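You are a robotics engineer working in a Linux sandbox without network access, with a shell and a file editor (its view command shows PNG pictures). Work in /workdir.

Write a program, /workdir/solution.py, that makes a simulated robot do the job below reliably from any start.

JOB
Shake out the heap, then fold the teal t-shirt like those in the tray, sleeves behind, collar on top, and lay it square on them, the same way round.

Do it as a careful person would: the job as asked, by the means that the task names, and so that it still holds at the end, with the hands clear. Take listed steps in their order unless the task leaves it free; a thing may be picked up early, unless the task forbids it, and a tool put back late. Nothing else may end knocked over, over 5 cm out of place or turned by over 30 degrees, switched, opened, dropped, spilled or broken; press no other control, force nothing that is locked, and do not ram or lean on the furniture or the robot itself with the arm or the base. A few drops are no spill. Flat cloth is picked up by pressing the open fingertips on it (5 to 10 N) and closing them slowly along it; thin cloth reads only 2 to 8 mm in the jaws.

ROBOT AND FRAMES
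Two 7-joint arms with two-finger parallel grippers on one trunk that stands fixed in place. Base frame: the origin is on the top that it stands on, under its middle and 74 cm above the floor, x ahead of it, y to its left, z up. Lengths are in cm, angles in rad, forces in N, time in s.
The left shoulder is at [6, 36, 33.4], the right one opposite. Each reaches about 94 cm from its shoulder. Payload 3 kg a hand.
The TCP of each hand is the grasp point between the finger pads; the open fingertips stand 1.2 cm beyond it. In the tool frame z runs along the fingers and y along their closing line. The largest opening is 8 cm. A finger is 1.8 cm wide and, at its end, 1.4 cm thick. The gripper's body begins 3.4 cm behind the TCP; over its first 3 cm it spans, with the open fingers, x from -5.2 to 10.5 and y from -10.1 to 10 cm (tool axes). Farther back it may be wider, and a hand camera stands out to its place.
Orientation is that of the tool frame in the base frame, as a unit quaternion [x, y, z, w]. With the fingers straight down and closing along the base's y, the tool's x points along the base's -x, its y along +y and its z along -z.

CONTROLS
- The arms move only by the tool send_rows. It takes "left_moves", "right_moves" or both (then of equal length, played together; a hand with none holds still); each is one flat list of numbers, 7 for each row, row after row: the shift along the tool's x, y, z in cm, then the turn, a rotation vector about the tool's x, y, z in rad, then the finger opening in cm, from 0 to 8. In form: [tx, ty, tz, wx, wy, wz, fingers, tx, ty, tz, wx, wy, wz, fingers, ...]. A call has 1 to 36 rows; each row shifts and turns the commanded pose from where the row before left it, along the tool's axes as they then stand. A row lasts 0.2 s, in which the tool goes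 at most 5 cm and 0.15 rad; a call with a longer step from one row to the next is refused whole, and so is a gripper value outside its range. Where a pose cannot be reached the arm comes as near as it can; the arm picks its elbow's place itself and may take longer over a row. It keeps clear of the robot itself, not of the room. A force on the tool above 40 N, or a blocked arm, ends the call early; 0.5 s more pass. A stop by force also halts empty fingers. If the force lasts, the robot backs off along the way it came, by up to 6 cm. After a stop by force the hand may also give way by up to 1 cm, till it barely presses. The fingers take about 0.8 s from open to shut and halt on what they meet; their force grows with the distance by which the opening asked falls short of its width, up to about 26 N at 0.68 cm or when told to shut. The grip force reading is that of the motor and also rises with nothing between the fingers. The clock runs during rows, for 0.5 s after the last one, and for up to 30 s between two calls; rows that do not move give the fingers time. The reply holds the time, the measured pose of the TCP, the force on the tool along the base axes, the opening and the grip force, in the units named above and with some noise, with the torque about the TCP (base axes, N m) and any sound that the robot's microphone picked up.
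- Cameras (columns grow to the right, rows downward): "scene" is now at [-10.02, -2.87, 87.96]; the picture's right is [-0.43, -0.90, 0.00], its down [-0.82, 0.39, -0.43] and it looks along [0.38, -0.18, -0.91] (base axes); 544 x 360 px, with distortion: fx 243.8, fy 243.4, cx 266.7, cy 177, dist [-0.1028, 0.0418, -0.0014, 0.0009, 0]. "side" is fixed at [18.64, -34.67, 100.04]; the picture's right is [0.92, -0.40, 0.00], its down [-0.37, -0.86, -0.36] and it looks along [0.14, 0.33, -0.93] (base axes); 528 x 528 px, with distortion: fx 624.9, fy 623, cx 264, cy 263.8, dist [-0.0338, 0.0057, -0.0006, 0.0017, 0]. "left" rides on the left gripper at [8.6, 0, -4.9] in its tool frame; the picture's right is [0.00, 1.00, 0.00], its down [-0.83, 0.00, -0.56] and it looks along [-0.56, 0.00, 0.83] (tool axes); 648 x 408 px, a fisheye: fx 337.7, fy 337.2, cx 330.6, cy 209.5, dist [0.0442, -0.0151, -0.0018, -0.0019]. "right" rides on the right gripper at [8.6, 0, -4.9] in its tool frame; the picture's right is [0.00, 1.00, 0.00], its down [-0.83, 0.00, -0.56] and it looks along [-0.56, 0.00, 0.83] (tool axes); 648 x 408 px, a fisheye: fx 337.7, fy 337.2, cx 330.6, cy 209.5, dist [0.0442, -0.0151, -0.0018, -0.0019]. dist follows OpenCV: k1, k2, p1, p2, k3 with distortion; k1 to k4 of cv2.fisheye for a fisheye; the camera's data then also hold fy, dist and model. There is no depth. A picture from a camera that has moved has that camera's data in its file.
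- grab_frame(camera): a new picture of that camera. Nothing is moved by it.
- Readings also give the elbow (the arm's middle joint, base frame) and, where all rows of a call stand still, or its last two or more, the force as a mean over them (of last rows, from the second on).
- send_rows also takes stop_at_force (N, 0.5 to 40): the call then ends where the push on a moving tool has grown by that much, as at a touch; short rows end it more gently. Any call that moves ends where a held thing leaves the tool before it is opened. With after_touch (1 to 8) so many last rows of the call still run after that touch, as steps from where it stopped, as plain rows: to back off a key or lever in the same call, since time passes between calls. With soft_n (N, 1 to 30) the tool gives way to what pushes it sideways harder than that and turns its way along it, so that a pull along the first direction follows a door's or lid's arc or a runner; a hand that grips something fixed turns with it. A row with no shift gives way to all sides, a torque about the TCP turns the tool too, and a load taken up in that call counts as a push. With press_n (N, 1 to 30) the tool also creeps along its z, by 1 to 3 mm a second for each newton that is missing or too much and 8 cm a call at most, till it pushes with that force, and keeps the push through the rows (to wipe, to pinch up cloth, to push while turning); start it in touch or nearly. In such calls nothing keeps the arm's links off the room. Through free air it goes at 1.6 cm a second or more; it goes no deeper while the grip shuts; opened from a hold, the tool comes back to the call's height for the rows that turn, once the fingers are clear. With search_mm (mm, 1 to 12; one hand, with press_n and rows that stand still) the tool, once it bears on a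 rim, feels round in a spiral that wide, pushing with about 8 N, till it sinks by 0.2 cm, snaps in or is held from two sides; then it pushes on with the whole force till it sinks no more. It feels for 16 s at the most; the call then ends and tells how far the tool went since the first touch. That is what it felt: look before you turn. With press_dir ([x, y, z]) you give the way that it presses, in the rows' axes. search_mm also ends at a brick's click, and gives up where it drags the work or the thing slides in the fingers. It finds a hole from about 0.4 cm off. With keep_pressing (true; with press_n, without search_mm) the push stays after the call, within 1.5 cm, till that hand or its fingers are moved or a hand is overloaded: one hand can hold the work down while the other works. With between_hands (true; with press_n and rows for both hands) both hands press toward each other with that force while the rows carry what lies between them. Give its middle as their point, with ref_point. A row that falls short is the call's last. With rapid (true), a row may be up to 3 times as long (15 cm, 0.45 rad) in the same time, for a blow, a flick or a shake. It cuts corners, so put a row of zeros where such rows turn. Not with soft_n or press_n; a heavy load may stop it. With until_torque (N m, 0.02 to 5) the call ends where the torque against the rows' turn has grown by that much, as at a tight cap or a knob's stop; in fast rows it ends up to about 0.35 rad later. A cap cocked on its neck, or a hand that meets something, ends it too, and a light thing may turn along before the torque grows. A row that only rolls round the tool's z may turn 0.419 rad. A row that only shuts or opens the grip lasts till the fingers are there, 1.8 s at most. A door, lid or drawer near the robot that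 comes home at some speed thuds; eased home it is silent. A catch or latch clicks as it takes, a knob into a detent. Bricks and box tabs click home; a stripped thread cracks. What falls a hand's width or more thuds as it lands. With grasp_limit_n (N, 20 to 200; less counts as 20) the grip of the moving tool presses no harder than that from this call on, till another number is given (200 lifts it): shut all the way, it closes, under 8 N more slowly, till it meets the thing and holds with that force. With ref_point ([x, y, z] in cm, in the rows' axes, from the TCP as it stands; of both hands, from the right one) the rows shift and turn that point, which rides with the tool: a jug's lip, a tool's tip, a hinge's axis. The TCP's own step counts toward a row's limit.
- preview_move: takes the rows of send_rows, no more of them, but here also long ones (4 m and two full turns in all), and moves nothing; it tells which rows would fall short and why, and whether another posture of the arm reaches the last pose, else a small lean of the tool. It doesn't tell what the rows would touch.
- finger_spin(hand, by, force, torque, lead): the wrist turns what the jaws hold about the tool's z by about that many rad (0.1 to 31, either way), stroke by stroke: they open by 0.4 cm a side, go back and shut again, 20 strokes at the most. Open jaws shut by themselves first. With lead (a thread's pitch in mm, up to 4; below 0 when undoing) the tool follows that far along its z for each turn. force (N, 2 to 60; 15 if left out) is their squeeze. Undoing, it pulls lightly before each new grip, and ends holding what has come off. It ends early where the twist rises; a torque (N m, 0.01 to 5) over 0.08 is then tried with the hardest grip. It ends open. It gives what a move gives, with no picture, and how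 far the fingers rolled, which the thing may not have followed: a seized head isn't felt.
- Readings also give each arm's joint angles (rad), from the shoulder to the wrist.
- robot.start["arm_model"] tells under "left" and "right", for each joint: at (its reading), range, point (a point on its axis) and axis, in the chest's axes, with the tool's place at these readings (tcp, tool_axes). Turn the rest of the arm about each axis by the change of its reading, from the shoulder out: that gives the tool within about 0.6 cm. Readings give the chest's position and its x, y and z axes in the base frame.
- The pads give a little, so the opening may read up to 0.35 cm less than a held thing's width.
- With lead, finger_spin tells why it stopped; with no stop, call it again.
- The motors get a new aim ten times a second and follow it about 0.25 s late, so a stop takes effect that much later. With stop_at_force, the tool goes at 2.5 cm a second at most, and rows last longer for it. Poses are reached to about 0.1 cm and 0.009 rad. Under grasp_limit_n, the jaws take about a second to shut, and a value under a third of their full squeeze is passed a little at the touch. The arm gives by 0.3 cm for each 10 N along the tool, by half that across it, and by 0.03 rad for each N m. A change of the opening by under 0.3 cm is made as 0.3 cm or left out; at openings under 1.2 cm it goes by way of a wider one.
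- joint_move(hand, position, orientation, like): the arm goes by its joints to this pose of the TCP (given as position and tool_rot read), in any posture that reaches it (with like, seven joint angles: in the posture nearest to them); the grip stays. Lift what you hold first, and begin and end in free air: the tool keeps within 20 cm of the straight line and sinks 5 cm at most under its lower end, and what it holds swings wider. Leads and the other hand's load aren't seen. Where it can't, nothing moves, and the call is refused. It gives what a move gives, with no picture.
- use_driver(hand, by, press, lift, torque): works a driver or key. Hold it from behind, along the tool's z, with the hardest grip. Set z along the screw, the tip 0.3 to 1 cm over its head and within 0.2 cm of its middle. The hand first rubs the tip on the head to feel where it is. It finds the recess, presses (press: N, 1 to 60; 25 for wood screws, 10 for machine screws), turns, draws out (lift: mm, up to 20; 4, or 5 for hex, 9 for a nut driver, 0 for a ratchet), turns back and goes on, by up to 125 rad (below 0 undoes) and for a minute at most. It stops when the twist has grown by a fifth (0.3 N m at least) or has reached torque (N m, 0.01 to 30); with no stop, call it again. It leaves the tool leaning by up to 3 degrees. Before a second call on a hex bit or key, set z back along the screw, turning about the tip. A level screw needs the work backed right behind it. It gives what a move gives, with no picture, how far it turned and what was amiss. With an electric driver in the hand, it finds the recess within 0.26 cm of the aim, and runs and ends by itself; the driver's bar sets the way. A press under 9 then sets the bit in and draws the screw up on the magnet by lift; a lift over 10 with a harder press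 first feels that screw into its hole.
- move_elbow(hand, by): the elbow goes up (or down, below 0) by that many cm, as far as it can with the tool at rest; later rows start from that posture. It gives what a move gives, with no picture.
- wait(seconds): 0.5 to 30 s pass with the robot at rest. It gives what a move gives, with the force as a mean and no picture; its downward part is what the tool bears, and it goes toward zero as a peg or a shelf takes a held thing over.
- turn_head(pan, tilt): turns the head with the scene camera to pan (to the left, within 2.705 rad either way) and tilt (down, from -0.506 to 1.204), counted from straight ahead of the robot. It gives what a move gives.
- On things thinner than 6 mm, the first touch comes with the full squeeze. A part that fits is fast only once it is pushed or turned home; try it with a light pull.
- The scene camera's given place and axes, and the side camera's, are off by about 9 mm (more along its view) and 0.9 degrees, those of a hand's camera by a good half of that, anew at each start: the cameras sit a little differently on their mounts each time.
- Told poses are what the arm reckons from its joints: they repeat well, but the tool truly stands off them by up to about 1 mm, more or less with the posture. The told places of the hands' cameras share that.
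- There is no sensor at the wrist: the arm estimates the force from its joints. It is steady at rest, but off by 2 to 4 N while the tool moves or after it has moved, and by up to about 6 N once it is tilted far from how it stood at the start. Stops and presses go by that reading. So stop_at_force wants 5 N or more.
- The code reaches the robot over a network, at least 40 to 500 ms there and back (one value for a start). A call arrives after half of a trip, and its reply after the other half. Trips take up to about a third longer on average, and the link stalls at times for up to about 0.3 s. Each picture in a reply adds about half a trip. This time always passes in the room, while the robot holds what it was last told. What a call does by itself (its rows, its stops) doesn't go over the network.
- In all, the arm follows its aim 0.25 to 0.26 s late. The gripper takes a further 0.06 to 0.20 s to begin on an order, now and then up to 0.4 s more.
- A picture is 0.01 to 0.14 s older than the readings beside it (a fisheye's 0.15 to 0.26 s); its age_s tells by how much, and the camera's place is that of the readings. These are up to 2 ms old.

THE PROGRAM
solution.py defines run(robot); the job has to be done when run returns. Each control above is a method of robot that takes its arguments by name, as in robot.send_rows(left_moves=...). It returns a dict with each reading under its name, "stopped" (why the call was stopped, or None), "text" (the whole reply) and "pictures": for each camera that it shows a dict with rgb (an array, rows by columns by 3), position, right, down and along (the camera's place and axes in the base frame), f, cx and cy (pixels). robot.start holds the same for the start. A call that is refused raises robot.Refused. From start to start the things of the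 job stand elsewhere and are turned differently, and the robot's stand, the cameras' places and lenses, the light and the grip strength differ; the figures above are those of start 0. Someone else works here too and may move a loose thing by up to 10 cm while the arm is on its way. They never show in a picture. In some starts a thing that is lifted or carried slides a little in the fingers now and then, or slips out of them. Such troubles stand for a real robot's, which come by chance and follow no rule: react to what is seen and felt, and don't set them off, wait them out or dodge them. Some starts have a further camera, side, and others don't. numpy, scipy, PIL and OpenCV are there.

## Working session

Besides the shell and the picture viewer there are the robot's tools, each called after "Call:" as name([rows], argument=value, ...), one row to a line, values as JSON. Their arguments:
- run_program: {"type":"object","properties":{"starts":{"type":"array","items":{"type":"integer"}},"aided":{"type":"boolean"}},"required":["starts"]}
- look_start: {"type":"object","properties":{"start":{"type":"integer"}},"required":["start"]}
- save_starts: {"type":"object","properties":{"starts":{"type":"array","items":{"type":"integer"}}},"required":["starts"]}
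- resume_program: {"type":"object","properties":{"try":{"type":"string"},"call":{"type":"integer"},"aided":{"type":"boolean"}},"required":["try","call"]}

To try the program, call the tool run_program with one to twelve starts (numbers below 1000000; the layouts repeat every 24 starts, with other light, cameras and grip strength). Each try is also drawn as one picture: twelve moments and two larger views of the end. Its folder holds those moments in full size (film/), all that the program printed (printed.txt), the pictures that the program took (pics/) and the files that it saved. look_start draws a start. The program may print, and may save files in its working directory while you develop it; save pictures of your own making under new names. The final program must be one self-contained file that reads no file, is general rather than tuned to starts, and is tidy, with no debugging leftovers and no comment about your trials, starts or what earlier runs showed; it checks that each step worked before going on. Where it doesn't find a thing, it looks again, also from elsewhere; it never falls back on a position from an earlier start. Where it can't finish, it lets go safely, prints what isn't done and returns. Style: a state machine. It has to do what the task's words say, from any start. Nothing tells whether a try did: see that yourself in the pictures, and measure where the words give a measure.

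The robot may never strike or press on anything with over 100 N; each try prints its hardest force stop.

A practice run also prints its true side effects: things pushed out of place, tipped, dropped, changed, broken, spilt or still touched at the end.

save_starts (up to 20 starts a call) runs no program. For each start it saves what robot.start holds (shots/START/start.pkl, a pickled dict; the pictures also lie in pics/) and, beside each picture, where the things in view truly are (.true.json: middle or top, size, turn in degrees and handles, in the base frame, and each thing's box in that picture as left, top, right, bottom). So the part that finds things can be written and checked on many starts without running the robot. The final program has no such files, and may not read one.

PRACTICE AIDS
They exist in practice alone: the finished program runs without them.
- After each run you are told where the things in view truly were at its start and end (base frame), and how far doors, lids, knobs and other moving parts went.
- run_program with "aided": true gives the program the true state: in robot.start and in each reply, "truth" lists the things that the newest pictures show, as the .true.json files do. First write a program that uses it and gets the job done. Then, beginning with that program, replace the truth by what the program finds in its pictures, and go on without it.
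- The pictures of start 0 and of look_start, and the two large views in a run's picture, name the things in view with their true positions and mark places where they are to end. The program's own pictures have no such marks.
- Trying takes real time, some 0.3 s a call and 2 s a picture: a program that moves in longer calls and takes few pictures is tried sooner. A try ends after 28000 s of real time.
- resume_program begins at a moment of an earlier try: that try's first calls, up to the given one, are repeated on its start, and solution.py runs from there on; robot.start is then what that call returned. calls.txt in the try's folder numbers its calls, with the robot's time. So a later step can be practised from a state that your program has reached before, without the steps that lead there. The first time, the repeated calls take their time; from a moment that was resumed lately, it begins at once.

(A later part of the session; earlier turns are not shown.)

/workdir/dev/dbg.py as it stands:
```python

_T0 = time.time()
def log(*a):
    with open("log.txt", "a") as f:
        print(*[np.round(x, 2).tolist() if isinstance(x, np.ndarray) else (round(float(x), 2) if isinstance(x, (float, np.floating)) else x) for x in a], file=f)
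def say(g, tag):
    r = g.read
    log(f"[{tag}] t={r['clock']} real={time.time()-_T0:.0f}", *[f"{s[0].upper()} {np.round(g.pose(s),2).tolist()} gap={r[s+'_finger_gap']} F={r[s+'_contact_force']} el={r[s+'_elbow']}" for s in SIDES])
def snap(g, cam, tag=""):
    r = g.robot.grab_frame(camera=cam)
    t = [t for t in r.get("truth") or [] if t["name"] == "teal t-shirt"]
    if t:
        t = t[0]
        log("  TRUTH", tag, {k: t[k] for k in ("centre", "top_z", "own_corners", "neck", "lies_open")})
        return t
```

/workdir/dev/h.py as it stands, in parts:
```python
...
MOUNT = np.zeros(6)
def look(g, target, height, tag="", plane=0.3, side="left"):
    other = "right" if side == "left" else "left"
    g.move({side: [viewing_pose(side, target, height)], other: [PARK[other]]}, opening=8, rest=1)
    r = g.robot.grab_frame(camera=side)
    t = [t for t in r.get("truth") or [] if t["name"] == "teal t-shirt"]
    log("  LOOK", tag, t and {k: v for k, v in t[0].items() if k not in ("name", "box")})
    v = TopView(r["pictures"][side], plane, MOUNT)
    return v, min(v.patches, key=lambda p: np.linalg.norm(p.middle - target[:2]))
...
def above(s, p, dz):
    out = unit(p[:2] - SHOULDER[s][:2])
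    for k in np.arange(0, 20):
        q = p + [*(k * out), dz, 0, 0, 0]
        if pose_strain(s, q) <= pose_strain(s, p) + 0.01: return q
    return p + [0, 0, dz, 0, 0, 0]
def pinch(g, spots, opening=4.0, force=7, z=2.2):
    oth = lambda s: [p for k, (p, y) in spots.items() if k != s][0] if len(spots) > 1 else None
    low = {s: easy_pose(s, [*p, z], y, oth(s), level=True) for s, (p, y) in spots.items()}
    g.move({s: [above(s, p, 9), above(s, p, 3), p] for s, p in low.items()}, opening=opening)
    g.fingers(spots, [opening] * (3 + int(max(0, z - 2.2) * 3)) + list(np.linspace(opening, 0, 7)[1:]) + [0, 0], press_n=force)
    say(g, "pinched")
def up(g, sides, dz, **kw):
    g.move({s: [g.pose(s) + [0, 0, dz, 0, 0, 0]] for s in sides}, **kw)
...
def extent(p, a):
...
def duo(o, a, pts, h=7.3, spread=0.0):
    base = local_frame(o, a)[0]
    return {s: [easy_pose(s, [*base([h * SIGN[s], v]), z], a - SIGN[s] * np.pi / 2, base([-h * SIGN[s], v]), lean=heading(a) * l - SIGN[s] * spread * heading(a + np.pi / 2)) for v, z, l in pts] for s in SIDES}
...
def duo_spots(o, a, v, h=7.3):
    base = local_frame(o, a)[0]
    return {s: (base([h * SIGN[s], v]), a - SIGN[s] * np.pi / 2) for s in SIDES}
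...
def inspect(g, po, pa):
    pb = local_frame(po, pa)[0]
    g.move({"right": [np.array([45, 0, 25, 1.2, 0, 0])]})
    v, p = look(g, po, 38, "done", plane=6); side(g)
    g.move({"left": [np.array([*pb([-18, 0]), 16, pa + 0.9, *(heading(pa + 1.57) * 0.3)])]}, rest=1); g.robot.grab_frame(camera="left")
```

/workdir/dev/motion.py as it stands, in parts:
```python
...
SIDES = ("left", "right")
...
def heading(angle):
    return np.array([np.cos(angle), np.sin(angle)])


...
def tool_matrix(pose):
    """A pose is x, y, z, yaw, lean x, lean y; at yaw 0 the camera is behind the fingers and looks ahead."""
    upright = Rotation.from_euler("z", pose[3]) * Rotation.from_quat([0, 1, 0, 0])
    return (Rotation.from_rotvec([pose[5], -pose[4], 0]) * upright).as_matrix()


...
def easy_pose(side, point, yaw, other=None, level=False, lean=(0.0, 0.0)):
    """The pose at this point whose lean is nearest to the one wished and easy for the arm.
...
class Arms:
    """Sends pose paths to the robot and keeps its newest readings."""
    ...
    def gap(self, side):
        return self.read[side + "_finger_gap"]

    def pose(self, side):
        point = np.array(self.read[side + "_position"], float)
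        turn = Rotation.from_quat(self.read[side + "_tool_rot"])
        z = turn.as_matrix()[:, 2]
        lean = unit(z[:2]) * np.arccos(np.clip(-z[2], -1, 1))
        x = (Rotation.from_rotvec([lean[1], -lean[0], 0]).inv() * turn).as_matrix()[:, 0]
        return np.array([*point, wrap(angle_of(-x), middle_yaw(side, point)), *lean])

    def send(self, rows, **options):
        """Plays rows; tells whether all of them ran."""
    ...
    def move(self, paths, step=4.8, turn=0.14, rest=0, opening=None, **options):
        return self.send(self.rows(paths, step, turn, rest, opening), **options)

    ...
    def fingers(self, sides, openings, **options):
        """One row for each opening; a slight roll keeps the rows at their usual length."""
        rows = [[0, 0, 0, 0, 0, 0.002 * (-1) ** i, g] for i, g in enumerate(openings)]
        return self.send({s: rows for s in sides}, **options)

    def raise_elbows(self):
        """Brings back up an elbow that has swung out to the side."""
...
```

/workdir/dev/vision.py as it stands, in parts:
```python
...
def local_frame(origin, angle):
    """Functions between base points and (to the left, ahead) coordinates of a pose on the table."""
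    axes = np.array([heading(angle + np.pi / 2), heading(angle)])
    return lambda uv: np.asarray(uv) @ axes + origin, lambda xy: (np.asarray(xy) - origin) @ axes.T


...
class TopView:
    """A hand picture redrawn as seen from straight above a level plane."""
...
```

View /workdir/tmp/o.png

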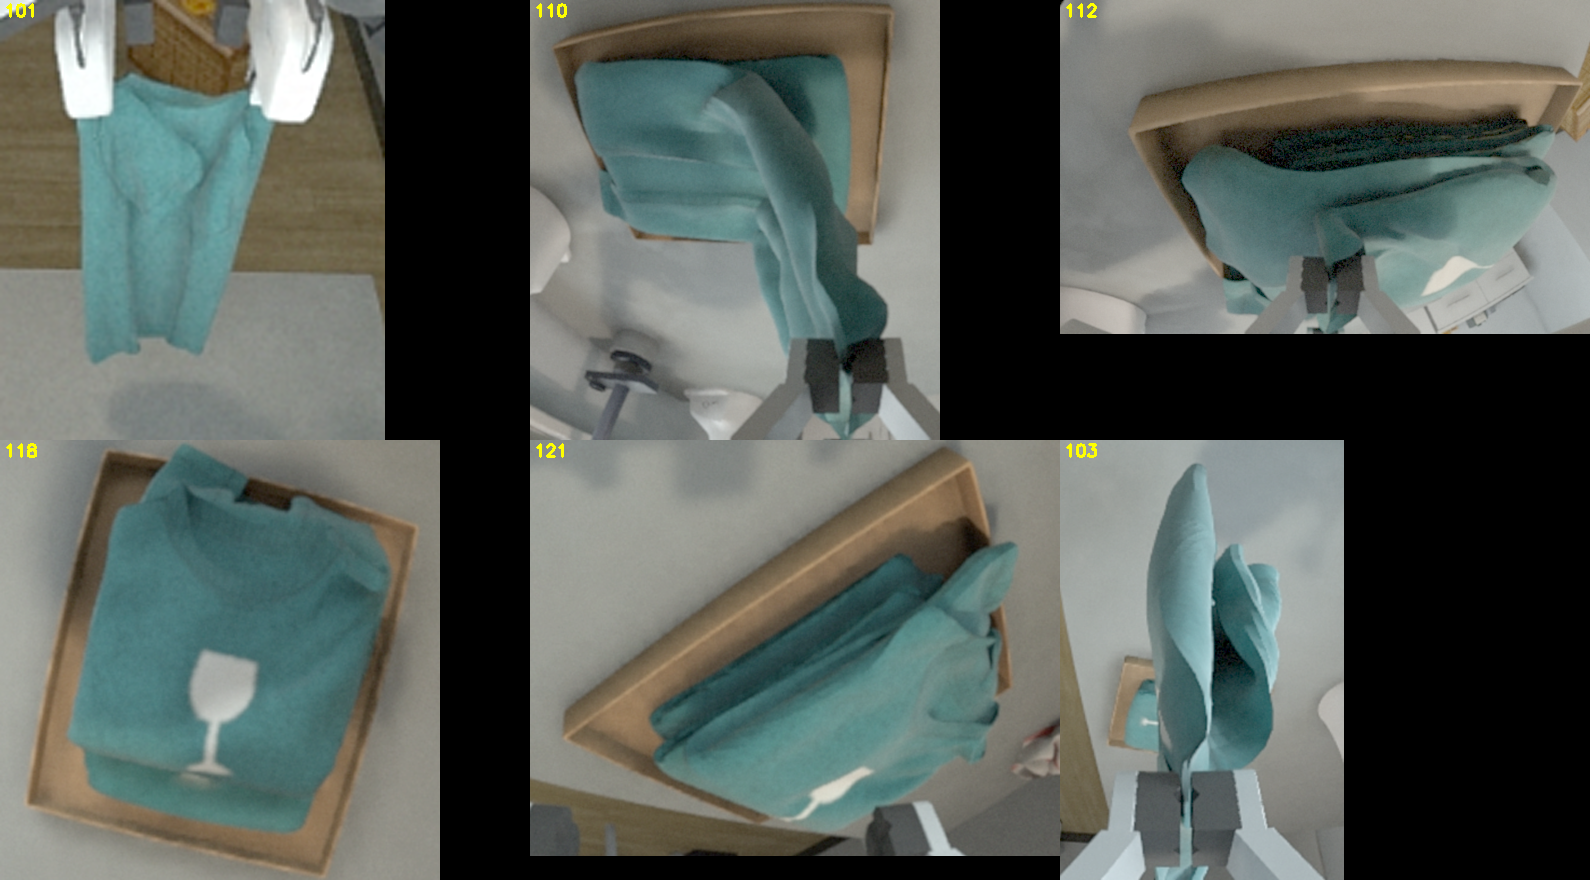

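```bash
cd /workdir && cat >> dev/h.py <<'EOF'
def tr(g, tag, po, pa, cam="left"):
    r = g.robot.grab_frame(camera=cam)
    t = [t for t in r.get("truth") or [] if t["name"] == "teal t-shirt"]
    loc = local_frame(po, pa)[1]
    f = lambda P: [[*np.round(loc(p[:2]), 1).tolist(), p[2]] for p in P]
    if t: t = t[0]; log("  T", tag, "own", f(t["own_corners"]), "neck", f([t["neck"]]), "box", f(t["corners"]), t["top_z"])
EOF
cat > dev/f5.py <<'EOF'

def run(robot):
    g = Arms(robot)
    v, p = look(g, np.array([42, -5.]), 55, "strip")
    o, a, length = extent(p, -0.02)
    g.move(duo(o, a, [(length - 3, 18, 0)], 10))
    g.raise_elbows()
    H = 7.7
    pinch(g, duo_spots(o, a, length - 2.0, H), opening=3.0, z=2.6)
    g.move(duo(o, a, [(length - 4, 10, 0), (length - 10, 30, 0), (length - 15, 50, 0)], H, spread=0.1), step=3.5, rest=1)
    say(g, "lifted"); tr(g, "hang", o, a); robot.grab_frame(camera="right")
    po, pa = np.array([42.4, 38.6]), np.radians(-13)
    spread = 0.25
    g.move(duo(po, pa, [(-9, 50, -0.2)], H, spread), step=3.5, rest=3); tr(g, "over", po, pa)
    for q in [(-8, 45, -0.2), (-3, 43.5, -0.2), (2, 41.5, -0.2), (7, 39, -0.1), (12, 36, 0), (12, 31, 0), (11.5, 25.5, 0), (6, 22.5, 0.2), (0, 18, 0.3), (-5.5, 12, 0.3), (-9, 7.6, 0.3)]:
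        g.move(duo(po, pa, [q], H, spread), step=2.5); tr(g, q, po, pa)
    say(g, "laid")
    g.fingers(SIDES, [2.5] * 3)
    g.move(duo(po, pa, [(-12, 7.6, 0.3), (-12, 13, 0.2)], H, spread), step=2)
    g.move({"right": [g.pose("right") + [3, -12, 6, 0, 0, 0]]})
    g.move({"left": [np.array([45, 45, 20, -1.2, 0, 0])]})
    inspect(g, po, pa); tr(g, "end", po, pa)
EOF
cat dev/motion.py dev/vision.py dev/dbg.py dev/h.py dev/f5.py > solution.py
```

```text
(no output)
```

Call:
resume_program(try="015_start3", call=69, aided=true)

```text
start 3: the program ran to its end; ended at 212 s after 44 calls; force stops 0; side effects: none; picture: runs/016_start3/film.png
truly, at the start (base frame, cm): teal t-shirt middle [23.1, -18.0, 3.2], its own corners (two of the hem, then the upper outer ends) [[31.0, -18.6, 0.1], [23.7, -18.4, 0.1], [19.6, -7.5, 0.1], [27.4, -26.4, 0.1]], the middle of its top edge [15.1, -14.6, 0.5], 20% lying open
truly, at the end (base frame, cm): teal t-shirt middle [46.2, 44.7, 6.0], its own corners (two of the hem, then the upper outer ends) [[29.2, 42.7, 0.6], [37.0, 51.7, 2.3], [50.3, 45.4, 6.0], [56.9, 43.7, 1.7]], the middle of its top edge [40.7, 42.0, 7.2], 27% lying open; folded teal t-shirt middle [42.4, 38.6, 3.5], turned 77.0 degrees; folded teal t-shirt middle [41.5, 38.7, 1.4], turned 75.0 degrees; t-shirt tray middle [41.8, 38.3, 1.2], turned 76.0 degrees
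```

```bash
cd /workdir; cut -c1-330 runs/016_start3/log.txt; cd tmp; python3 sheet.py 16 c=4
```

```text
  LOOK strip {'centre': [38.6, -6.5, 0.7], 'corners': [[57.2, -15.1, 0.8], [56.7, 3.2, 1.3], [16.8, 3.3, 0.8], [16.6, -15.8, 1.4]], 'top_z': 3.9, 'own_corners': [[16.6, -11.6, 2.5], [18.4, -2.4, 2.2], [49.9, -8.3, 1.9], [46.2, -12.3, 0.9]], 'lies_open': 0.56, 'neck': [58.1, -6.4, 0.2]}
extent: width [20.15, 19.34] length 41.94
elbow right 9.25 [17.3, -24.5, 61.8]
[pinched] t=160.4 real=115 L [57.42, 1.78, 1.66, -1.56, -0.01, -0.05] gap=0.18 F=[-1.9, -1.2, 7.2] el=[32.9, 28.78, 50.49] R [57.61, -13.52, 1.71, 1.58, 0.0, 0.04] gap=0.18 F=[-0.6, -0.2, 6.4] el=[23.21, -15.4, 52.02]
SHORT stopped in row 8 (right hand): the held thing left the tool; the commanded pose is now the measured one []
[lifted] t=162.7 real=128 L [51.02, 1.82, 23.64, -1.56, 0.0, -0.1] gap=0.18 F=[0.8, 0.1, -2.2] el=[18.61, 31.91, 63.18] R [51.29, -13.73, 23.89, 1.58, -0.0, 0.1] gap=0.0 F=[0.3, -0.2, 0.7] el=[13.39, -33.88, 65.11]
  T hang own [[-5.8, 7.9, 2.4], [3.6, 7.1, 2.1], [0.6, 33.1, 9.7], [1.9, 33.7, 2.8]] neck [[5.6, 36.8, 17.4]] box [[2.5, 41.4, 1.8], [7.6, 39.6, 12.3], [8.8, 4.2, 0.8], [-9.8, 9.0, 0.3]] 23.3
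  T over own [[0.9, -14.3, 2.4], [9.6, -10.0, 7.2], [4.3, -13.2, 32.3], [7.1, -2.7, 17.4]] neck [[5.9, -6.1, 43.2]] box [[9.6, -2.8, 16.7], [11.5, -14.8, 6.5], [0.0, -15.0, 2.6], [-1.8, -5.7, 16.0]] 49.8
  T (-8, 45, -0.2) own [[0.7, -13.7, 0.6], [9.1, -9.4, 3.9], [3.6, -12.6, 27.7], [6.2, -2.9, 12.3]] neck [[5.7, -5.3, 38.3]] box [[-0.1, -3.0, 13.7], [12.7, -8.1, 28.7], [8.9, -16.2, 2.2], [-1.9, -11.9, 4.3]] 44.9
  T (-3, 43.5, -0.2) own [[0.7, -13.7, 0.6], [11.0, -9.3, 2.6], [4.1, -8.8, 26.3], [6.0, 0.5, 10.6]] neck [[5.9, -0.4, 36.7]] box [[12.6, -2.8, 27.1], [9.2, -15.8, 2.6], [-0.1, -14.5, 0.6], [-0.1, -0.4, 11.8]] 43.4
  T (2, 41.5, -0.2) own [[0.7, -13.7, 0.6], [11.6, -8.8, 2.4], [5.5, -4.1, 24.1], [5.9, 5.6, 8.5]] neck [[5.9, 4.7, 34.6]] box [[11.5, 3.4, 24.6], [10.1, -14.1, 2.4], [-0.1, -14.5, 0.6], [4.6, 7.6, 29.8]] 41.3
  T (7, 39, -0.1) own [[0.7, -13.7, 0.6], [11.7, -8.5, 2.5], [5.9, -0.0, 22.0], [6.0, 9.8, 5.9]] neck [[6.1, 9.5, 32.1]] box [[6.9, 11.8, 26.9], [11.4, -13.6, 2.7], [-0.1, -14.5, 0.6], [4.8, 12.2, 27.2]] 38.8
  T (12, 36, 0) own [[0.8, -13.7, 0.6], [11.7, -8.1, 2.4], [5.9, 3.9, 19.6], [7.0, 13.5, 3.1]] neck [[6.3, 14.7, 29.1]] box [[8.5, 16.3, 23.8], [11.7, -12.9, 3.3], [-0.1, -14.5, 0.6], [5.3, 16.6, 12.3]] 35.8
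  T (12, 31, 0) own [[0.8, -13.7, 0.6], [11.7, -8.1, 2.4], [6.5, 5.8, 13.6], [7.5, 11.6, 1.0]] neck [[5.7, 14.9, 24.4]] box [[6.8, 17.7, 19.3], [11.8, -12.6, 3.4], [-0.1, -14.5, 0.6], [3.5, 17.0, 9.1]] 30.9
  T (11.5, 25.5, 0) own [[0.9, -13.8, 0.6], [11.7, -8.1, 2.4], [7.2, 7.2, 7.7], [7.9, 11.0, 0.9]] neck [[5.3, 15.3, 19.5]] box [[10.2, 14.6, 8.0], [11.9, -12.5, 3.3], [0.0, -14.5, 0.6], [1.8, 17.3, 6.9]] 25.4
  T (6, 22.5, 0.2) own [[1.0, -13.7, 0.6], [11.7, -8.1, 2.4], [8.1, 7.1, 6.3], [7.9, 11.0, 0.9]] neck [[4.8, 10.8, 17.7]] box [[11.1, 13.7, 6.0], [11.9, -12.5, 3.3], [0.0, -14.5, 0.6], [1.4, 16.6, 4.2]] 22.5
  T (0, 18, 0.3) own [[1.0, -13.7, 0.6], [11.7, -8.1, 2.4], [8.2, 7.1, 6.2], [7.9, 11.0, 0.8]] neck [[4.0, 5.5, 14.5]] box [[12.6, 12.2, 3.9], [11.9, -12.5, 3.3], [0.1, -14.5, 0.6], [1.3, 16.2, 3.5]] 18.6
  T (-5.5, 12, 0.3) own [[1.0, -13.7, 0.6], [11.6, -8.1, 2.4], [8.3, 6.7, 6.1], [8.0, 11.7, 1.0]] neck [[3.6, 0.5, 10.1]] box [[12.9, 12.1, 5.5], [11.9, -12.5, 3.3], [0.1, -14.5, 0.6], [1.1, 15.4, 5.5]] 12.7
  T (-9, 7.6, 0.3) own [[1.0, -13.8, 0.6], [11.7, -8.1, 2.3], [8.4, 6.0, 6.0], [8.1, 13.5, 2.4]] neck [[3.3, -3.2, 7.4]] box [[13.3, 9.0, 6.9], [12.0, -12.6, 3.3], [0.1, -14.5, 0.6], [1.7, 14.0, 7.7]] 10.6
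[laid] t=191.8 real=298 L [35.45, 48.14, 7.66, -1.8, 0.25, -0.3] gap=0.18 F=[2.1, -0.1, 0.2] el=[14.71, 38.79, 64.71] R [31.91, 33.14, 7.63, 1.35, 0.35, 0.21] gap=0.0 F=[-1.2, -0.7, -0.2] el=[3.81, -5.91, 45.8]
SHORT None ["right hand out of reach, approached as far as the arm can: row 2 (row 2: the arm would meet the robot's body; short by 0.4 cm and 0.0 rad)"]
  LOOK done {'centre': [46.2, 44.7, 6.0], 'corners': [[54.5, 49.5, 6.4], [32.8, 53.1, 3.3], [28.3, 42.0, 0.6], [56.8, 37.2, 6.9]], 'top_z': 10.3, 'own_corners': [[29.2, 42.7, 0.6], [37.0, 51.7, 2.3], [50.3, 45.4, 6.0], [56.9, 43.7, 1.7]], 'lies_open': 0.27, 'neck': [40.7, 42.0, 7.2]}
  T end own [[1.0, -13.8, 0.6], [11.5, -8.2, 2.3], [8.4, 6.2, 6.0], [8.2, 13.0, 1.7]] neck [[2.9, -2.4, 7.2]] box [[13.3, 9.3, 6.4], [12.0, -12.6, 3.3], [0.1, -14.5, 0.6], [1.9, 14.3, 6.9]] 10.3
20 pictures
```

View /workdir/tmp/o.png

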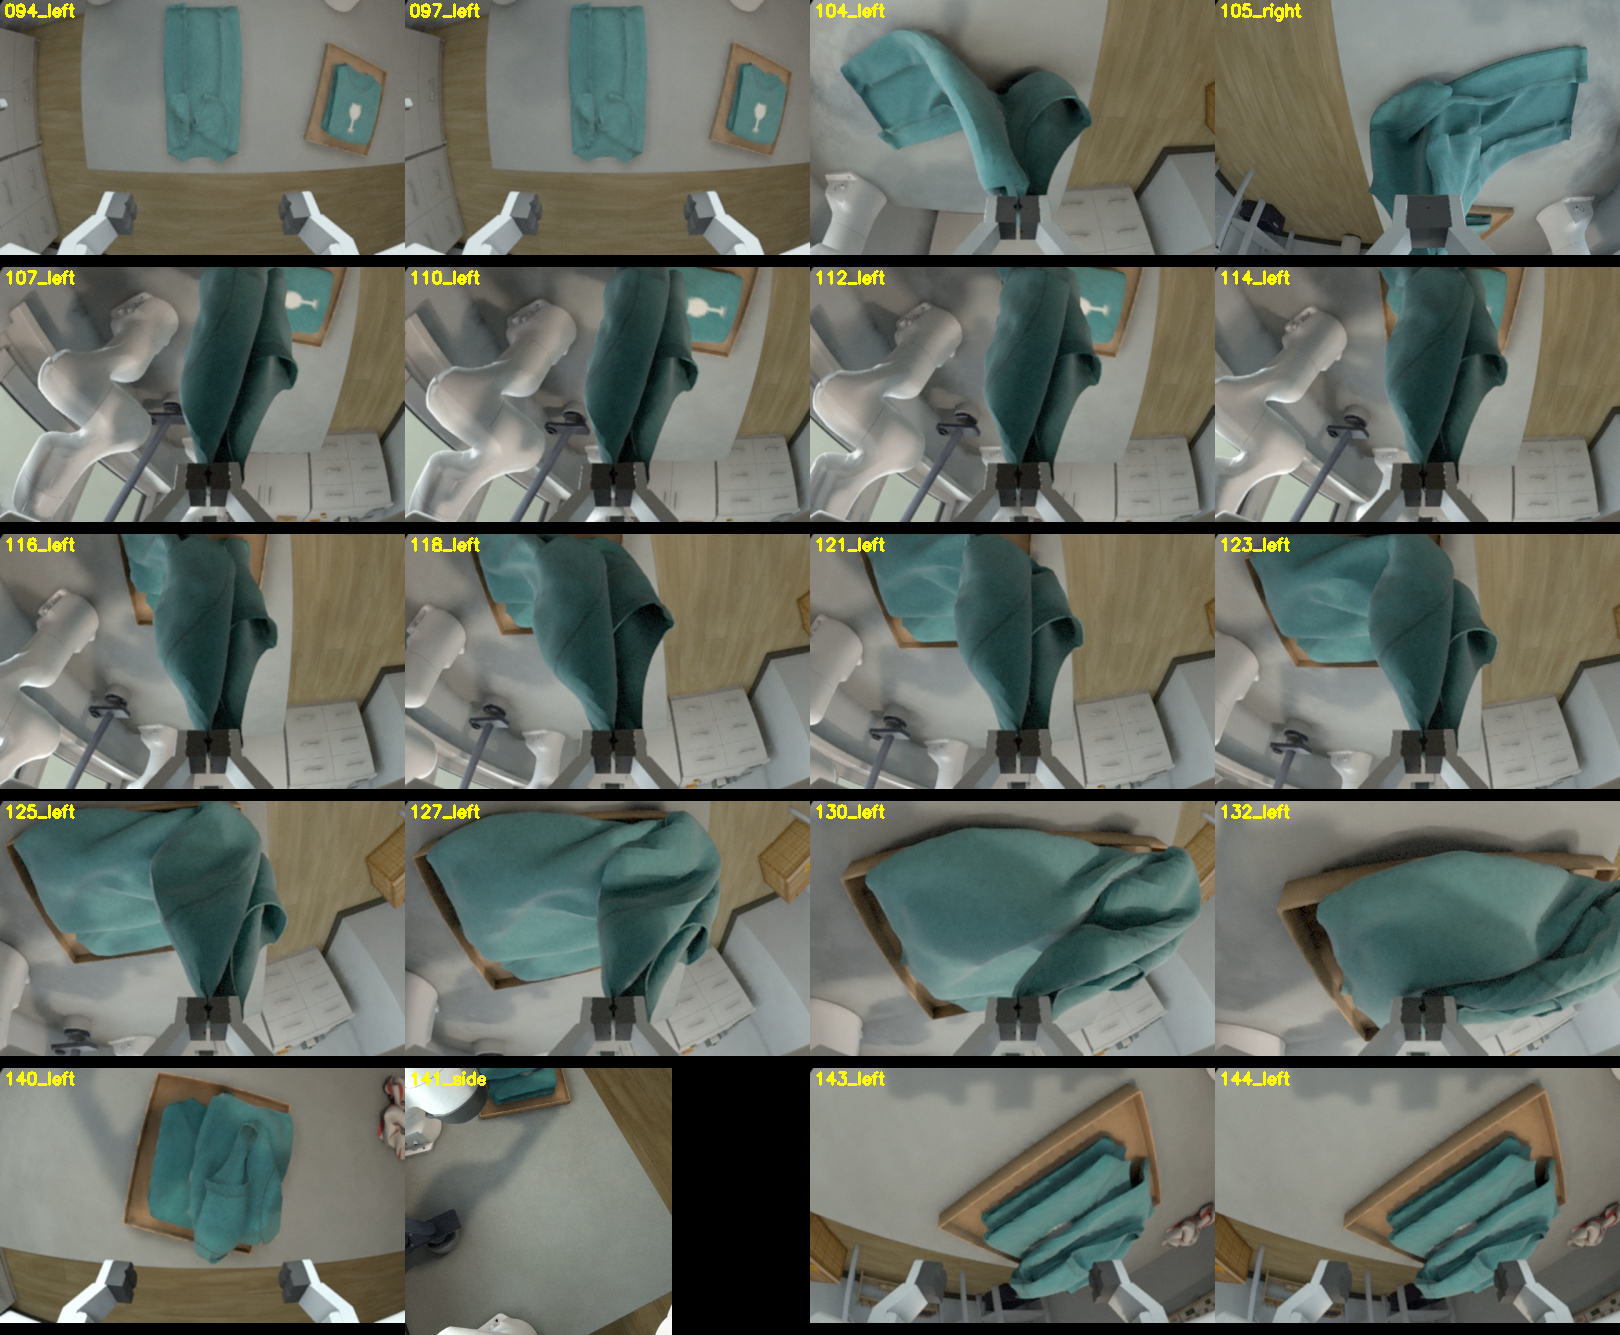

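```bash
cd /workdir && python3 - <<'EOF'
s=open('dev/f5.py').read()
s=s.replace("length - 2.0, H), opening=3.0, z=2.6)","length - 2.4, H), opening=4.2, z=2.6)").replace("H = 7.7","H = 7.5")
s=s.replace('''    say(g, "lifted");''','''    if min(g.gap(s) for s in SIDES) < 0.1: return
    say(g, "lifted");''')
s=s.replace("[3, -12, 6, 0, 0, 0]","[8, -10, 6, 0, 0, 0]")
open('dev/f5.py','w').write(s)
EOF
cat dev/motion.py dev/vision.py dev/dbg.py dev/h.py dev/f5.py > solution.py
```

```text
(no output)
```

Call:
resume_program(try="015_start3", call=69, aided=true)

```text
start 3: the program ran to its end; ended at 212 s after 44 calls; force stops 0; side effects: none; picture: runs/017_start3/film.png
truly, at the start (base frame, cm): teal t-shirt middle [23.1, -18.0, 3.2], its own corners (two of the hem, then the upper outer ends) [[31.0, -18.6, 0.1], [23.7, -18.4, 0.1], [19.6, -7.5, 0.1], [27.4, -26.4, 0.1]], the middle of its top edge [15.1, -14.6, 0.5], 20% lying open
truly, at the end (base frame, cm): teal t-shirt middle [44.5, 38.9, 5.4], its own corners (two of the hem, then the upper outer ends) [[31.7, 31.2, 4.5], [38.6, 51.3, 4.7], [43.7, 41.9, 5.1], [51.8, 32.6, 7.3]], the middle of its top edge [32.4, 40.3, 4.7], 35% lying open; folded teal t-shirt middle [42.4, 38.6, 3.5], turned 77.0 degrees; folded teal t-shirt middle [41.5, 38.7, 1.4], turned 75.0 degrees; t-shirt tray middle [41.8, 38.3, 1.2], turned 76.0 degrees
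```

```bash
cd /workdir; cut -c1-330 runs/017_start3/log.txt; cd tmp; python3 sheet.py 17 c=4
```

```text
  LOOK strip {'centre': [38.6, -6.5, 0.7], 'corners': [[57.2, -15.1, 0.8], [56.7, 3.2, 1.3], [16.8, 3.3, 0.8], [16.6, -15.8, 1.4]], 'top_z': 3.9, 'own_corners': [[16.6, -11.6, 2.5], [18.4, -2.4, 2.2], [49.9, -8.3, 1.9], [46.2, -12.3, 0.9]], 'lies_open': 0.56, 'neck': [58.1, -6.4, 0.2]}
extent: width [20.14, 19.34] length 41.94
elbow right 9.15 [17.2, -24.3, 61.78]
[pinched] t=160.9 real=38 L [57.07, 1.46, 1.69, -1.56, -0.0, -0.06] gap=0.65 F=[-1.5, -0.6, 6.8] el=[33.1, 29.3, 50.3] R [57.19, -13.27, 1.73, 1.58, -0.0, 0.05] gap=0.23 F=[0.2, 1.2, 7.5] el=[23.08, -15.51, 52.21]
[lifted] t=165.0 real=65 L [44.16, 1.36, 49.61, -1.56, 0.0, -0.09] gap=0.26 F=[1.1, -0.6, -0.4] el=[4.1, 29.62, 65.4] R [44.47, -13.58, 49.7, 1.58, 0.0, 0.1] gap=0.21 F=[-0.9, -0.2, 0.0] el=[8.81, -47.32, 63.9]
  T hang own [[-4.4, 25.3, 4.9], [8.3, 21.0, 9.3], [1.5, 21.5, 38.1], [-7.6, 30.8, 29.0]] neck [[-1.0, 26.7, 49.4]] box [[-8.4, 30.5, 28.9], [13.8, 23.3, 11.5], [13.4, 21.6, 9.8], [-9.9, 22.7, 27.1]] 50.7
  T over own [[-4.6, -10.0, 5.6], [7.4, -14.2, 9.6], [3.7, -14.9, 38.1], [-8.0, -5.6, 29.6]] neck [[-1.0, -8.9, 50.0]] box [[11.8, -10.7, 17.2], [12.3, -14.2, 10.0], [-8.9, -13.8, 27.3], [-8.7, -6.1, 29.6]] 51.3
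  T (-8, 45, -0.2) own [[-5.3, -10.0, 4.7], [6.2, -14.2, 4.8], [4.2, -13.6, 32.9], [-7.1, -4.4, 24.4]] neck [[-1.1, -7.8, 44.9]] box [[10.6, -8.9, 15.4], [11.5, -14.2, 5.1], [-9.9, -12.1, 23.0], [-7.8, -4.7, 24.3]] 46.3
  T (-3, 43.5, -0.2) own [[-5.3, -9.9, 4.7], [7.3, -11.8, 3.8], [4.5, -8.7, 31.4], [-6.4, -0.6, 22.8]] neck [[-1.0, -2.9, 43.4]] box [[9.1, -2.5, 41.4], [12.5, -10.7, 4.0], [-9.7, -8.7, 23.6], [-7.2, -0.7, 22.8]] 44.7
  T (2, 41.5, -0.2) own [[-6.0, -8.4, 5.4], [7.3, -11.3, 4.1], [4.1, -3.6, 29.5], [-6.2, 4.5, 20.7]] neck [[-1.0, 2.3, 41.4]] box [[-6.5, 4.7, 30.3], [9.1, 2.5, 39.5], [12.6, -9.4, 3.3], [-11.2, -2.3, 19.4]] 42.8
  T (7, 39, -0.1) own [[-6.3, -8.0, 5.7], [9.6, -8.0, 5.4], [4.1, 1.7, 26.8], [-6.4, 9.8, 18.2]] neck [[-1.0, 7.3, 38.9]] box [[9.2, 7.6, 37.1], [13.8, -5.5, 2.6], [-7.5, -7.5, 4.7], [-7.2, 9.6, 18.2]] 40.3
  T (12, 36, 0) own [[-6.3, -8.0, 5.6], [9.9, -7.2, 5.0], [3.4, 6.8, 23.9], [-5.7, 15.1, 15.2]] neck [[-1.0, 12.1, 35.8]] box [[9.1, 12.8, 34.1], [14.2, -4.7, 2.1], [-7.5, -7.5, 4.7], [-9.8, 11.5, 16.9]] 37.4
  T (12, 31, 0) own [[-6.1, -7.9, 5.7], [11.2, -6.4, 5.2], [3.8, 7.2, 18.7], [-5.8, 15.3, 10.3]] neck [[-1.0, 12.0, 30.9]] box [[9.1, 12.8, 29.1], [14.1, -4.5, 0.9], [-7.5, -7.5, 4.7], [-10.1, 11.6, 9.9]] 32.4
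  T (11.5, 25.5, 0) own [[-9.2, -8.3, 5.4], [11.7, -6.3, 5.0], [3.8, 6.5, 13.1], [-5.6, 16.2, 5.0]] neck [[-1.0, 11.5, 25.4]] box [[8.6, 13.3, 5.2], [14.1, -4.5, 0.6], [-10.3, -8.7, 5.2], [-11.3, 10.6, 2.8]] 26.9
  T (6, 22.5, 0.2) own [[-9.2, -8.3, 5.4], [11.7, -6.3, 5.0], [4.6, 2.5, 9.6], [-5.4, 15.4, 4.1]] neck [[-1.0, 5.6, 22.4]] box [[9.5, 12.5, 5.6], [14.1, -4.5, 0.6], [-10.2, -8.7, 5.2], [-12.0, 9.8, 4.5]] 24.0
  T (0, 18, 0.3) own [[-9.2, -8.3, 5.4], [11.7, -6.3, 5.0], [3.8, 1.1, 5.3], [-4.3, 14.8, 4.6]] neck [[-1.1, -0.3, 17.9]] box [[9.9, 12.0, 4.5], [14.1, -4.5, 0.6], [-10.2, -8.7, 5.2], [-12.1, 9.7, 4.3]] 19.4
  T (-5.5, 12, 0.3) own [[-9.2, -8.4, 5.4], [11.6, -6.3, 5.1], [3.8, 1.1, 5.0], [-4.2, 13.6, 6.5]] neck [[-1.0, -5.6, 11.9]] box [[11.2, 10.9, 5.0], [14.0, -4.5, 0.5], [-10.1, -8.8, 5.0], [-12.3, 9.3, 4.4]] 13.5
  T (-9, 7.6, 0.3) own [[-9.6, -8.8, 4.5], [11.4, -6.6, 4.7], [3.5, 0.5, 5.1], [-4.1, 10.4, 7.9]] neck [[-0.9, -9.2, 7.7]] box [[12.5, 9.1, 4.1], [12.3, -6.2, 2.6], [-10.5, -9.0, 3.9], [-11.7, 11.0, 2.7]] 9.0
[laid] t=192.9 real=260 L [35.37, 47.94, 7.56, -1.8, 0.2, -0.3] gap=0.23 F=[1.7, -0.4, -0.1] el=[14.8, 38.69, 64.7] R [32.04, 33.28, 7.61, 1.34, 0.34, 0.2] gap=0.21 F=[-2.2, 0.4, -0.5] el=[3.79, -5.79, 45.6]
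SHORT None ["right hand out of reach, approached as far as the arm can: row 2 (row 2: the arm would meet the robot's body; short by 0.7 cm and 0.0 rad)"]
  LOOK done {'centre': [44.5, 38.9, 5.4], 'corners': [[54.8, 47.5, 4.5], [39.1, 52.0, 2.6], [31.3, 30.4, 3.9], [50.5, 24.7, 2.5]], 'top_z': 8.4, 'own_corners': [[31.7, 31.2, 4.5], [38.6, 51.3, 4.7], [43.7, 41.9, 5.1], [51.8, 32.6, 7.3]], 'lies_open': 0.35, 'neck': [32.4, 40.3, 4.7]}
  T end own [[-9.6, -8.8, 4.5], [11.5, -6.6, 4.7], [3.5, 0.5, 5.1], [-3.7, 10.5, 7.3]] neck [[-0.6, -10.1, 4.7]] box [[11.5, 10.1, 4.5], [12.3, -6.2, 2.6], [-10.5, -9.0, 3.9], [-11.7, 11.0, 2.5]] 8.4
20 pictures
```

View /workdir/tmp/o.png

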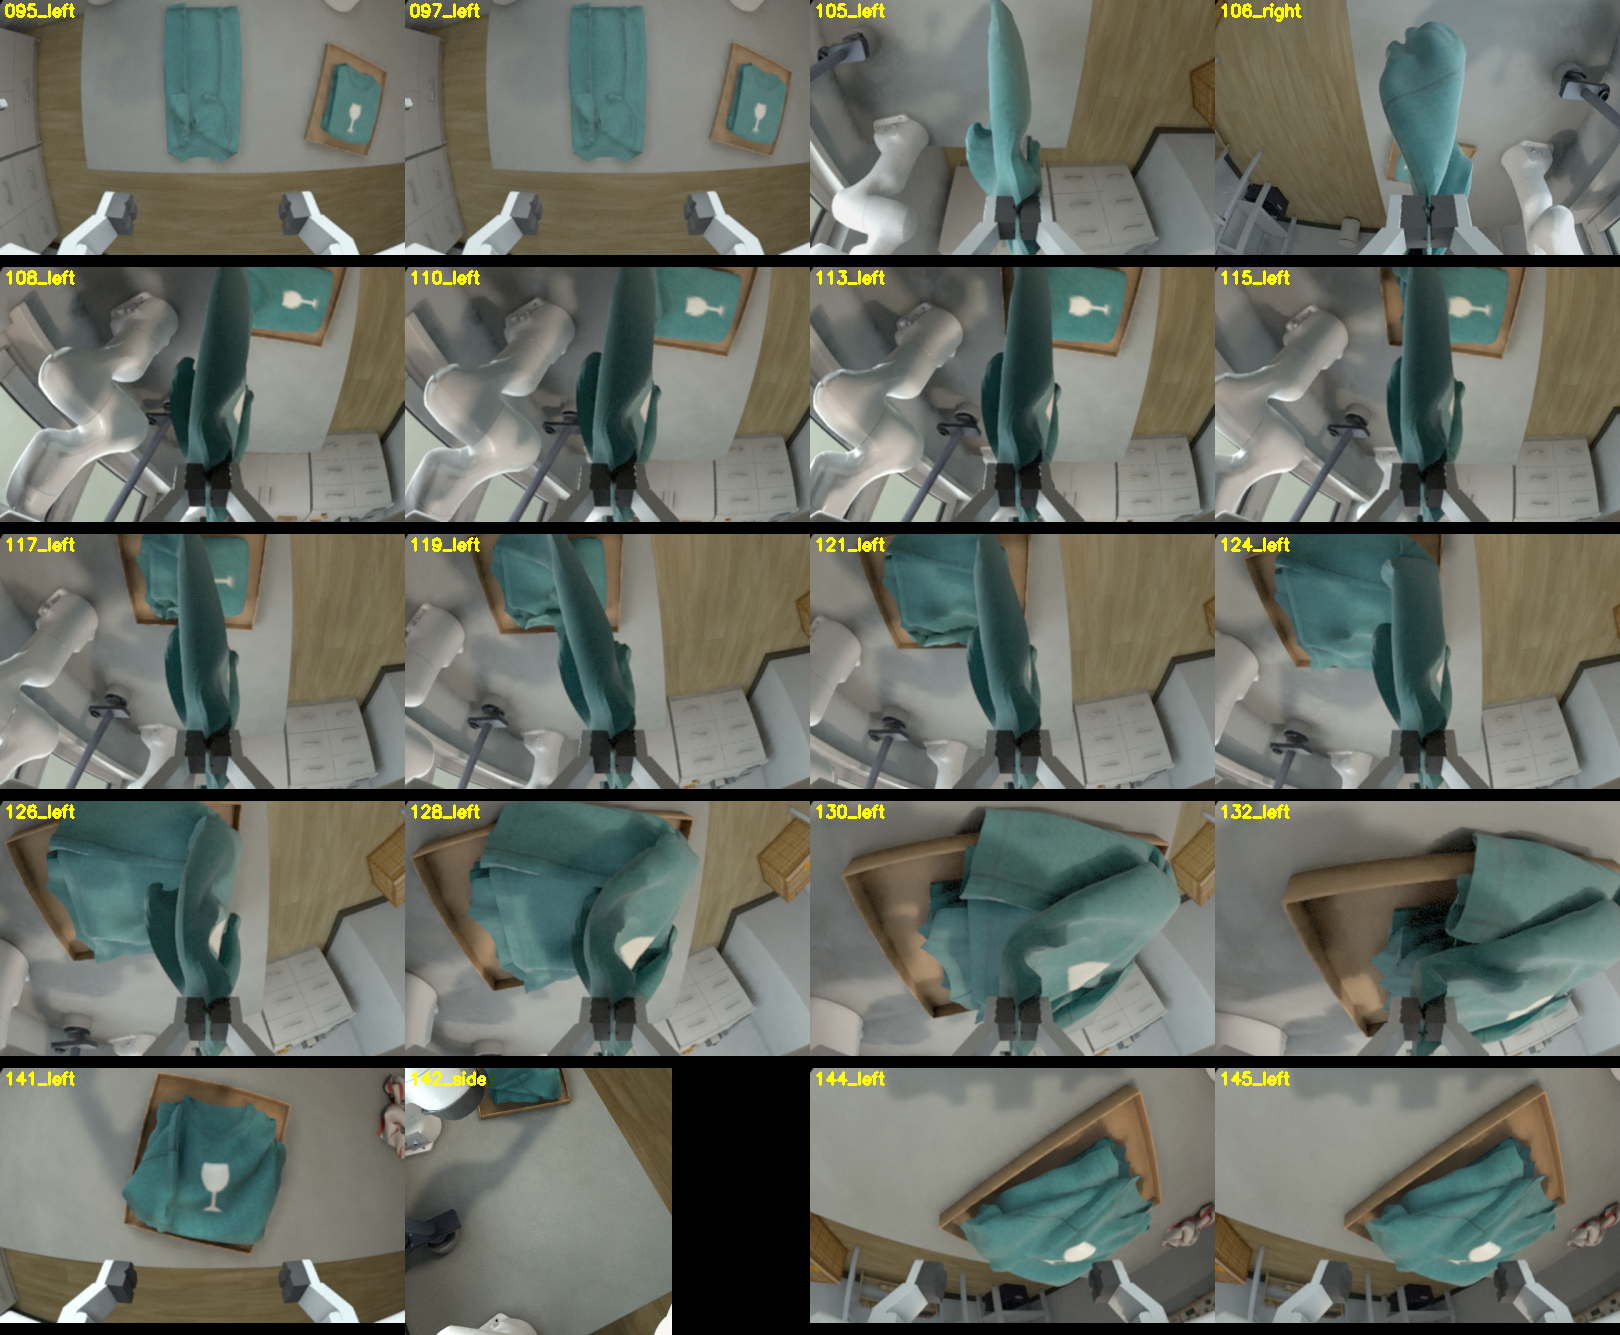

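```bash
cd /workdir && cat >> dev/h.py <<'EOF'

def pinch2(g, specs, force=7, z=2.6, n=7):
    """specs: side -> (point, yaw, outward unit vector, opening, lean toward inner, slide of the hand inward as share of half the opening)"""
    low = {}
    for s, (p, yaw, out, op, lean, slide) in specs.items():
        oth = [q[0] for k, q in specs.items() if k != s]
        low[s] = easy_pose(s, [*p, z], yaw, oth[0] if oth else None, level=True)
        low[s][4:] -= lean * out
    rows = g.rows({s: [above(s, p, 9), above(s, p, 3), p] for s, p in low.items()}, 4.8, 0.14)
    for s in rows:
        for r in rows[s]: r[6] = specs[s][3]
    g.send(rows)
    rows = {}
    for s, (p, yaw, out, op, lean, slide) in specs.items():
        d = tool_matrix(low[s]).T @ np.array([*(-out * slide * op / 2 / n), 0])
        rows[s] = [[0, 0, 0, 0, 0, 0.002 * (-1) ** i, op] for i in range(4)] + [[*d, 0, 0, 0.002 * (-1) ** i, op * (1 - (i + 1) / n)] for i in range(n)] + [[0, 0, 0, 0, 0, 0.002 * (-1) ** i, 0] for i in range(2)]
    g.send(rows, press_n=force)
    say(g, "pinched")
EOF
cat > dev/f6.py <<'EOF'

def run(robot):
    g = Arms(robot)
    v = TopView(robot.start["pictures"]["side"] if False else robot.grab_frame(camera="left")["pictures"]["left"], 0.3, MOUNT)
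    p = min(v.patches, key=lambda p: p.middle[1])
    o, a, length = extent(p, 0)
    base = local_frame(o, a)[0]
    g.move(duo(o, a, [(length - 3, 18, 0)], 10))
    H = 7.3
    pinch2(g, {"left": (base([H, length - 6.5]), a - np.pi / 2, heading(a), 5.0, 0, 0),
               "right": (base([-H, length - 3.8]), a + np.pi / 2, heading(a), 4.0, 0.13, 1)})
    robot.grab_frame(camera="left"); robot.grab_frame(camera="right")
    up(g, SIDES, 4); say(g, "up"); tr(g, "up", o, a); robot.grab_frame(camera="right")
    g.move({s: [g.pose(s) + [-6, 0, 10, 0, 0, 0]] for s in SIDES}, step=3)
    say(g, "up"); tr(g, "up", o, a); robot.grab_frame(camera="right")
EOF
cat dev/motion.py dev/vision.py dev/dbg.py dev/h.py dev/f6.py > solution.py
```

```text
(no output)
```

Call:
resume_program(try="014_start3", call=71, aided=true)

```text
start 3: the program ran to its end; ended at 168 s after 12 calls; force stops 0; side effects: none; picture: runs/018_start3/film.png
truly, at the start (base frame, cm): teal t-shirt middle [23.1, -18.0, 3.2], its own corners (two of the hem, then the upper outer ends) [[31.0, -18.6, 0.1], [23.7, -18.4, 0.1], [19.6, -7.5, 0.1], [27.4, -26.4, 0.1]], the middle of its top edge [15.1, -14.6, 0.5], 20% lying open
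truly, at the end (base frame, cm): teal t-shirt middle [48.0, -6.9, 1.3], its own corners (two of the hem, then the upper outer ends) [[59.0, -11.4, 0.6], [57.9, -1.8, 0.9], [50.6, -9.3, 1.8], [47.0, -13.0, 0.9]], the middle of its top edge [59.0, -7.5, 0.2], 28% lying open; folded teal t-shirt middle [42.4, 38.6, 3.5], turned 77.0 degrees; folded teal t-shirt middle [41.5, 38.7, 1.4], turned 75.0 degrees; t-shirt tray middle [41.8, 38.3, 1.2], turned 76.0 degrees
```

```bash
cd /workdir; cut -c1-330 runs/018_start3/log.txt; cd tmp; python3 sheet.py 18 left right c=3
```

```text
extent: width [20.33, 19.08] length 22.17
SHORT None ['left hand out of reach, approached as far as the arm can: row 2 (row 2: the arm would meet the other arm; short by 2.1 cm and 0.017 rad)']
[pinched] t=162.2 real=167 L [54.89, 1.34, 11.29, -1.57, 0.0, -0.03] gap=0.0 F=[0.3, 0.4, -1.2] el=[33.08, 38.8, 51.39] R [54.37, -13.77, 9.39, 1.57, -0.13, 0.05] gap=0.0 F=[-0.6, -0.6, 0.2] el=[19.89, -19.11, 57.68]
[up] t=164.3 real=174 L [54.78, 1.32, 15.26, -1.57, 0.0, -0.03] gap=0.0 F=[0.6, -1.1, -0.3] el=[31.59, 39.1, 53.38] R [54.29, -13.76, 13.36, 1.57, -0.13, 0.05] gap=0.0 F=[-0.6, 0.8, -0.5] el=[18.19, -20.8, 59.6]
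  T up own [[-4.8, 20.8, 0.6], [4.8, 19.7, 0.9], [-2.7, 12.4, 1.8], [-6.4, 8.8, 0.9]] neck [[-0.9, 20.8, 0.2]] box [[-9.6, 19.6, 0.6], [10.2, 19.0, 2.2], [9.6, 0.1, 1.3], [-10.0, 1.0, 1.8]] 3.9
[up] t=167.0 real=180 L [48.76, 1.37, 25.31, -1.57, 0.0, -0.04] gap=0.0 F=[1.6, 0.4, -2.3] el=[25.29, 41.19, 59.19] R [48.36, -13.82, 23.36, 1.57, -0.12, 0.05] gap=0.0 F=[-1.1, -0.3, 0.5] el=[13.31, -33.99, 65.2]
  T up own [[-4.8, 20.8, 0.6], [4.8, 19.7, 0.9], [-2.7, 12.4, 1.8], [-6.4, 8.8, 0.9]] neck [[-0.9, 20.8, 0.2]] box [[-9.6, 19.6, 0.6], [10.2, 19.0, 2.2], [9.6, 0.1, 1.3], [-10.0, 1.0, 1.8]] 3.9
7 pictures
```

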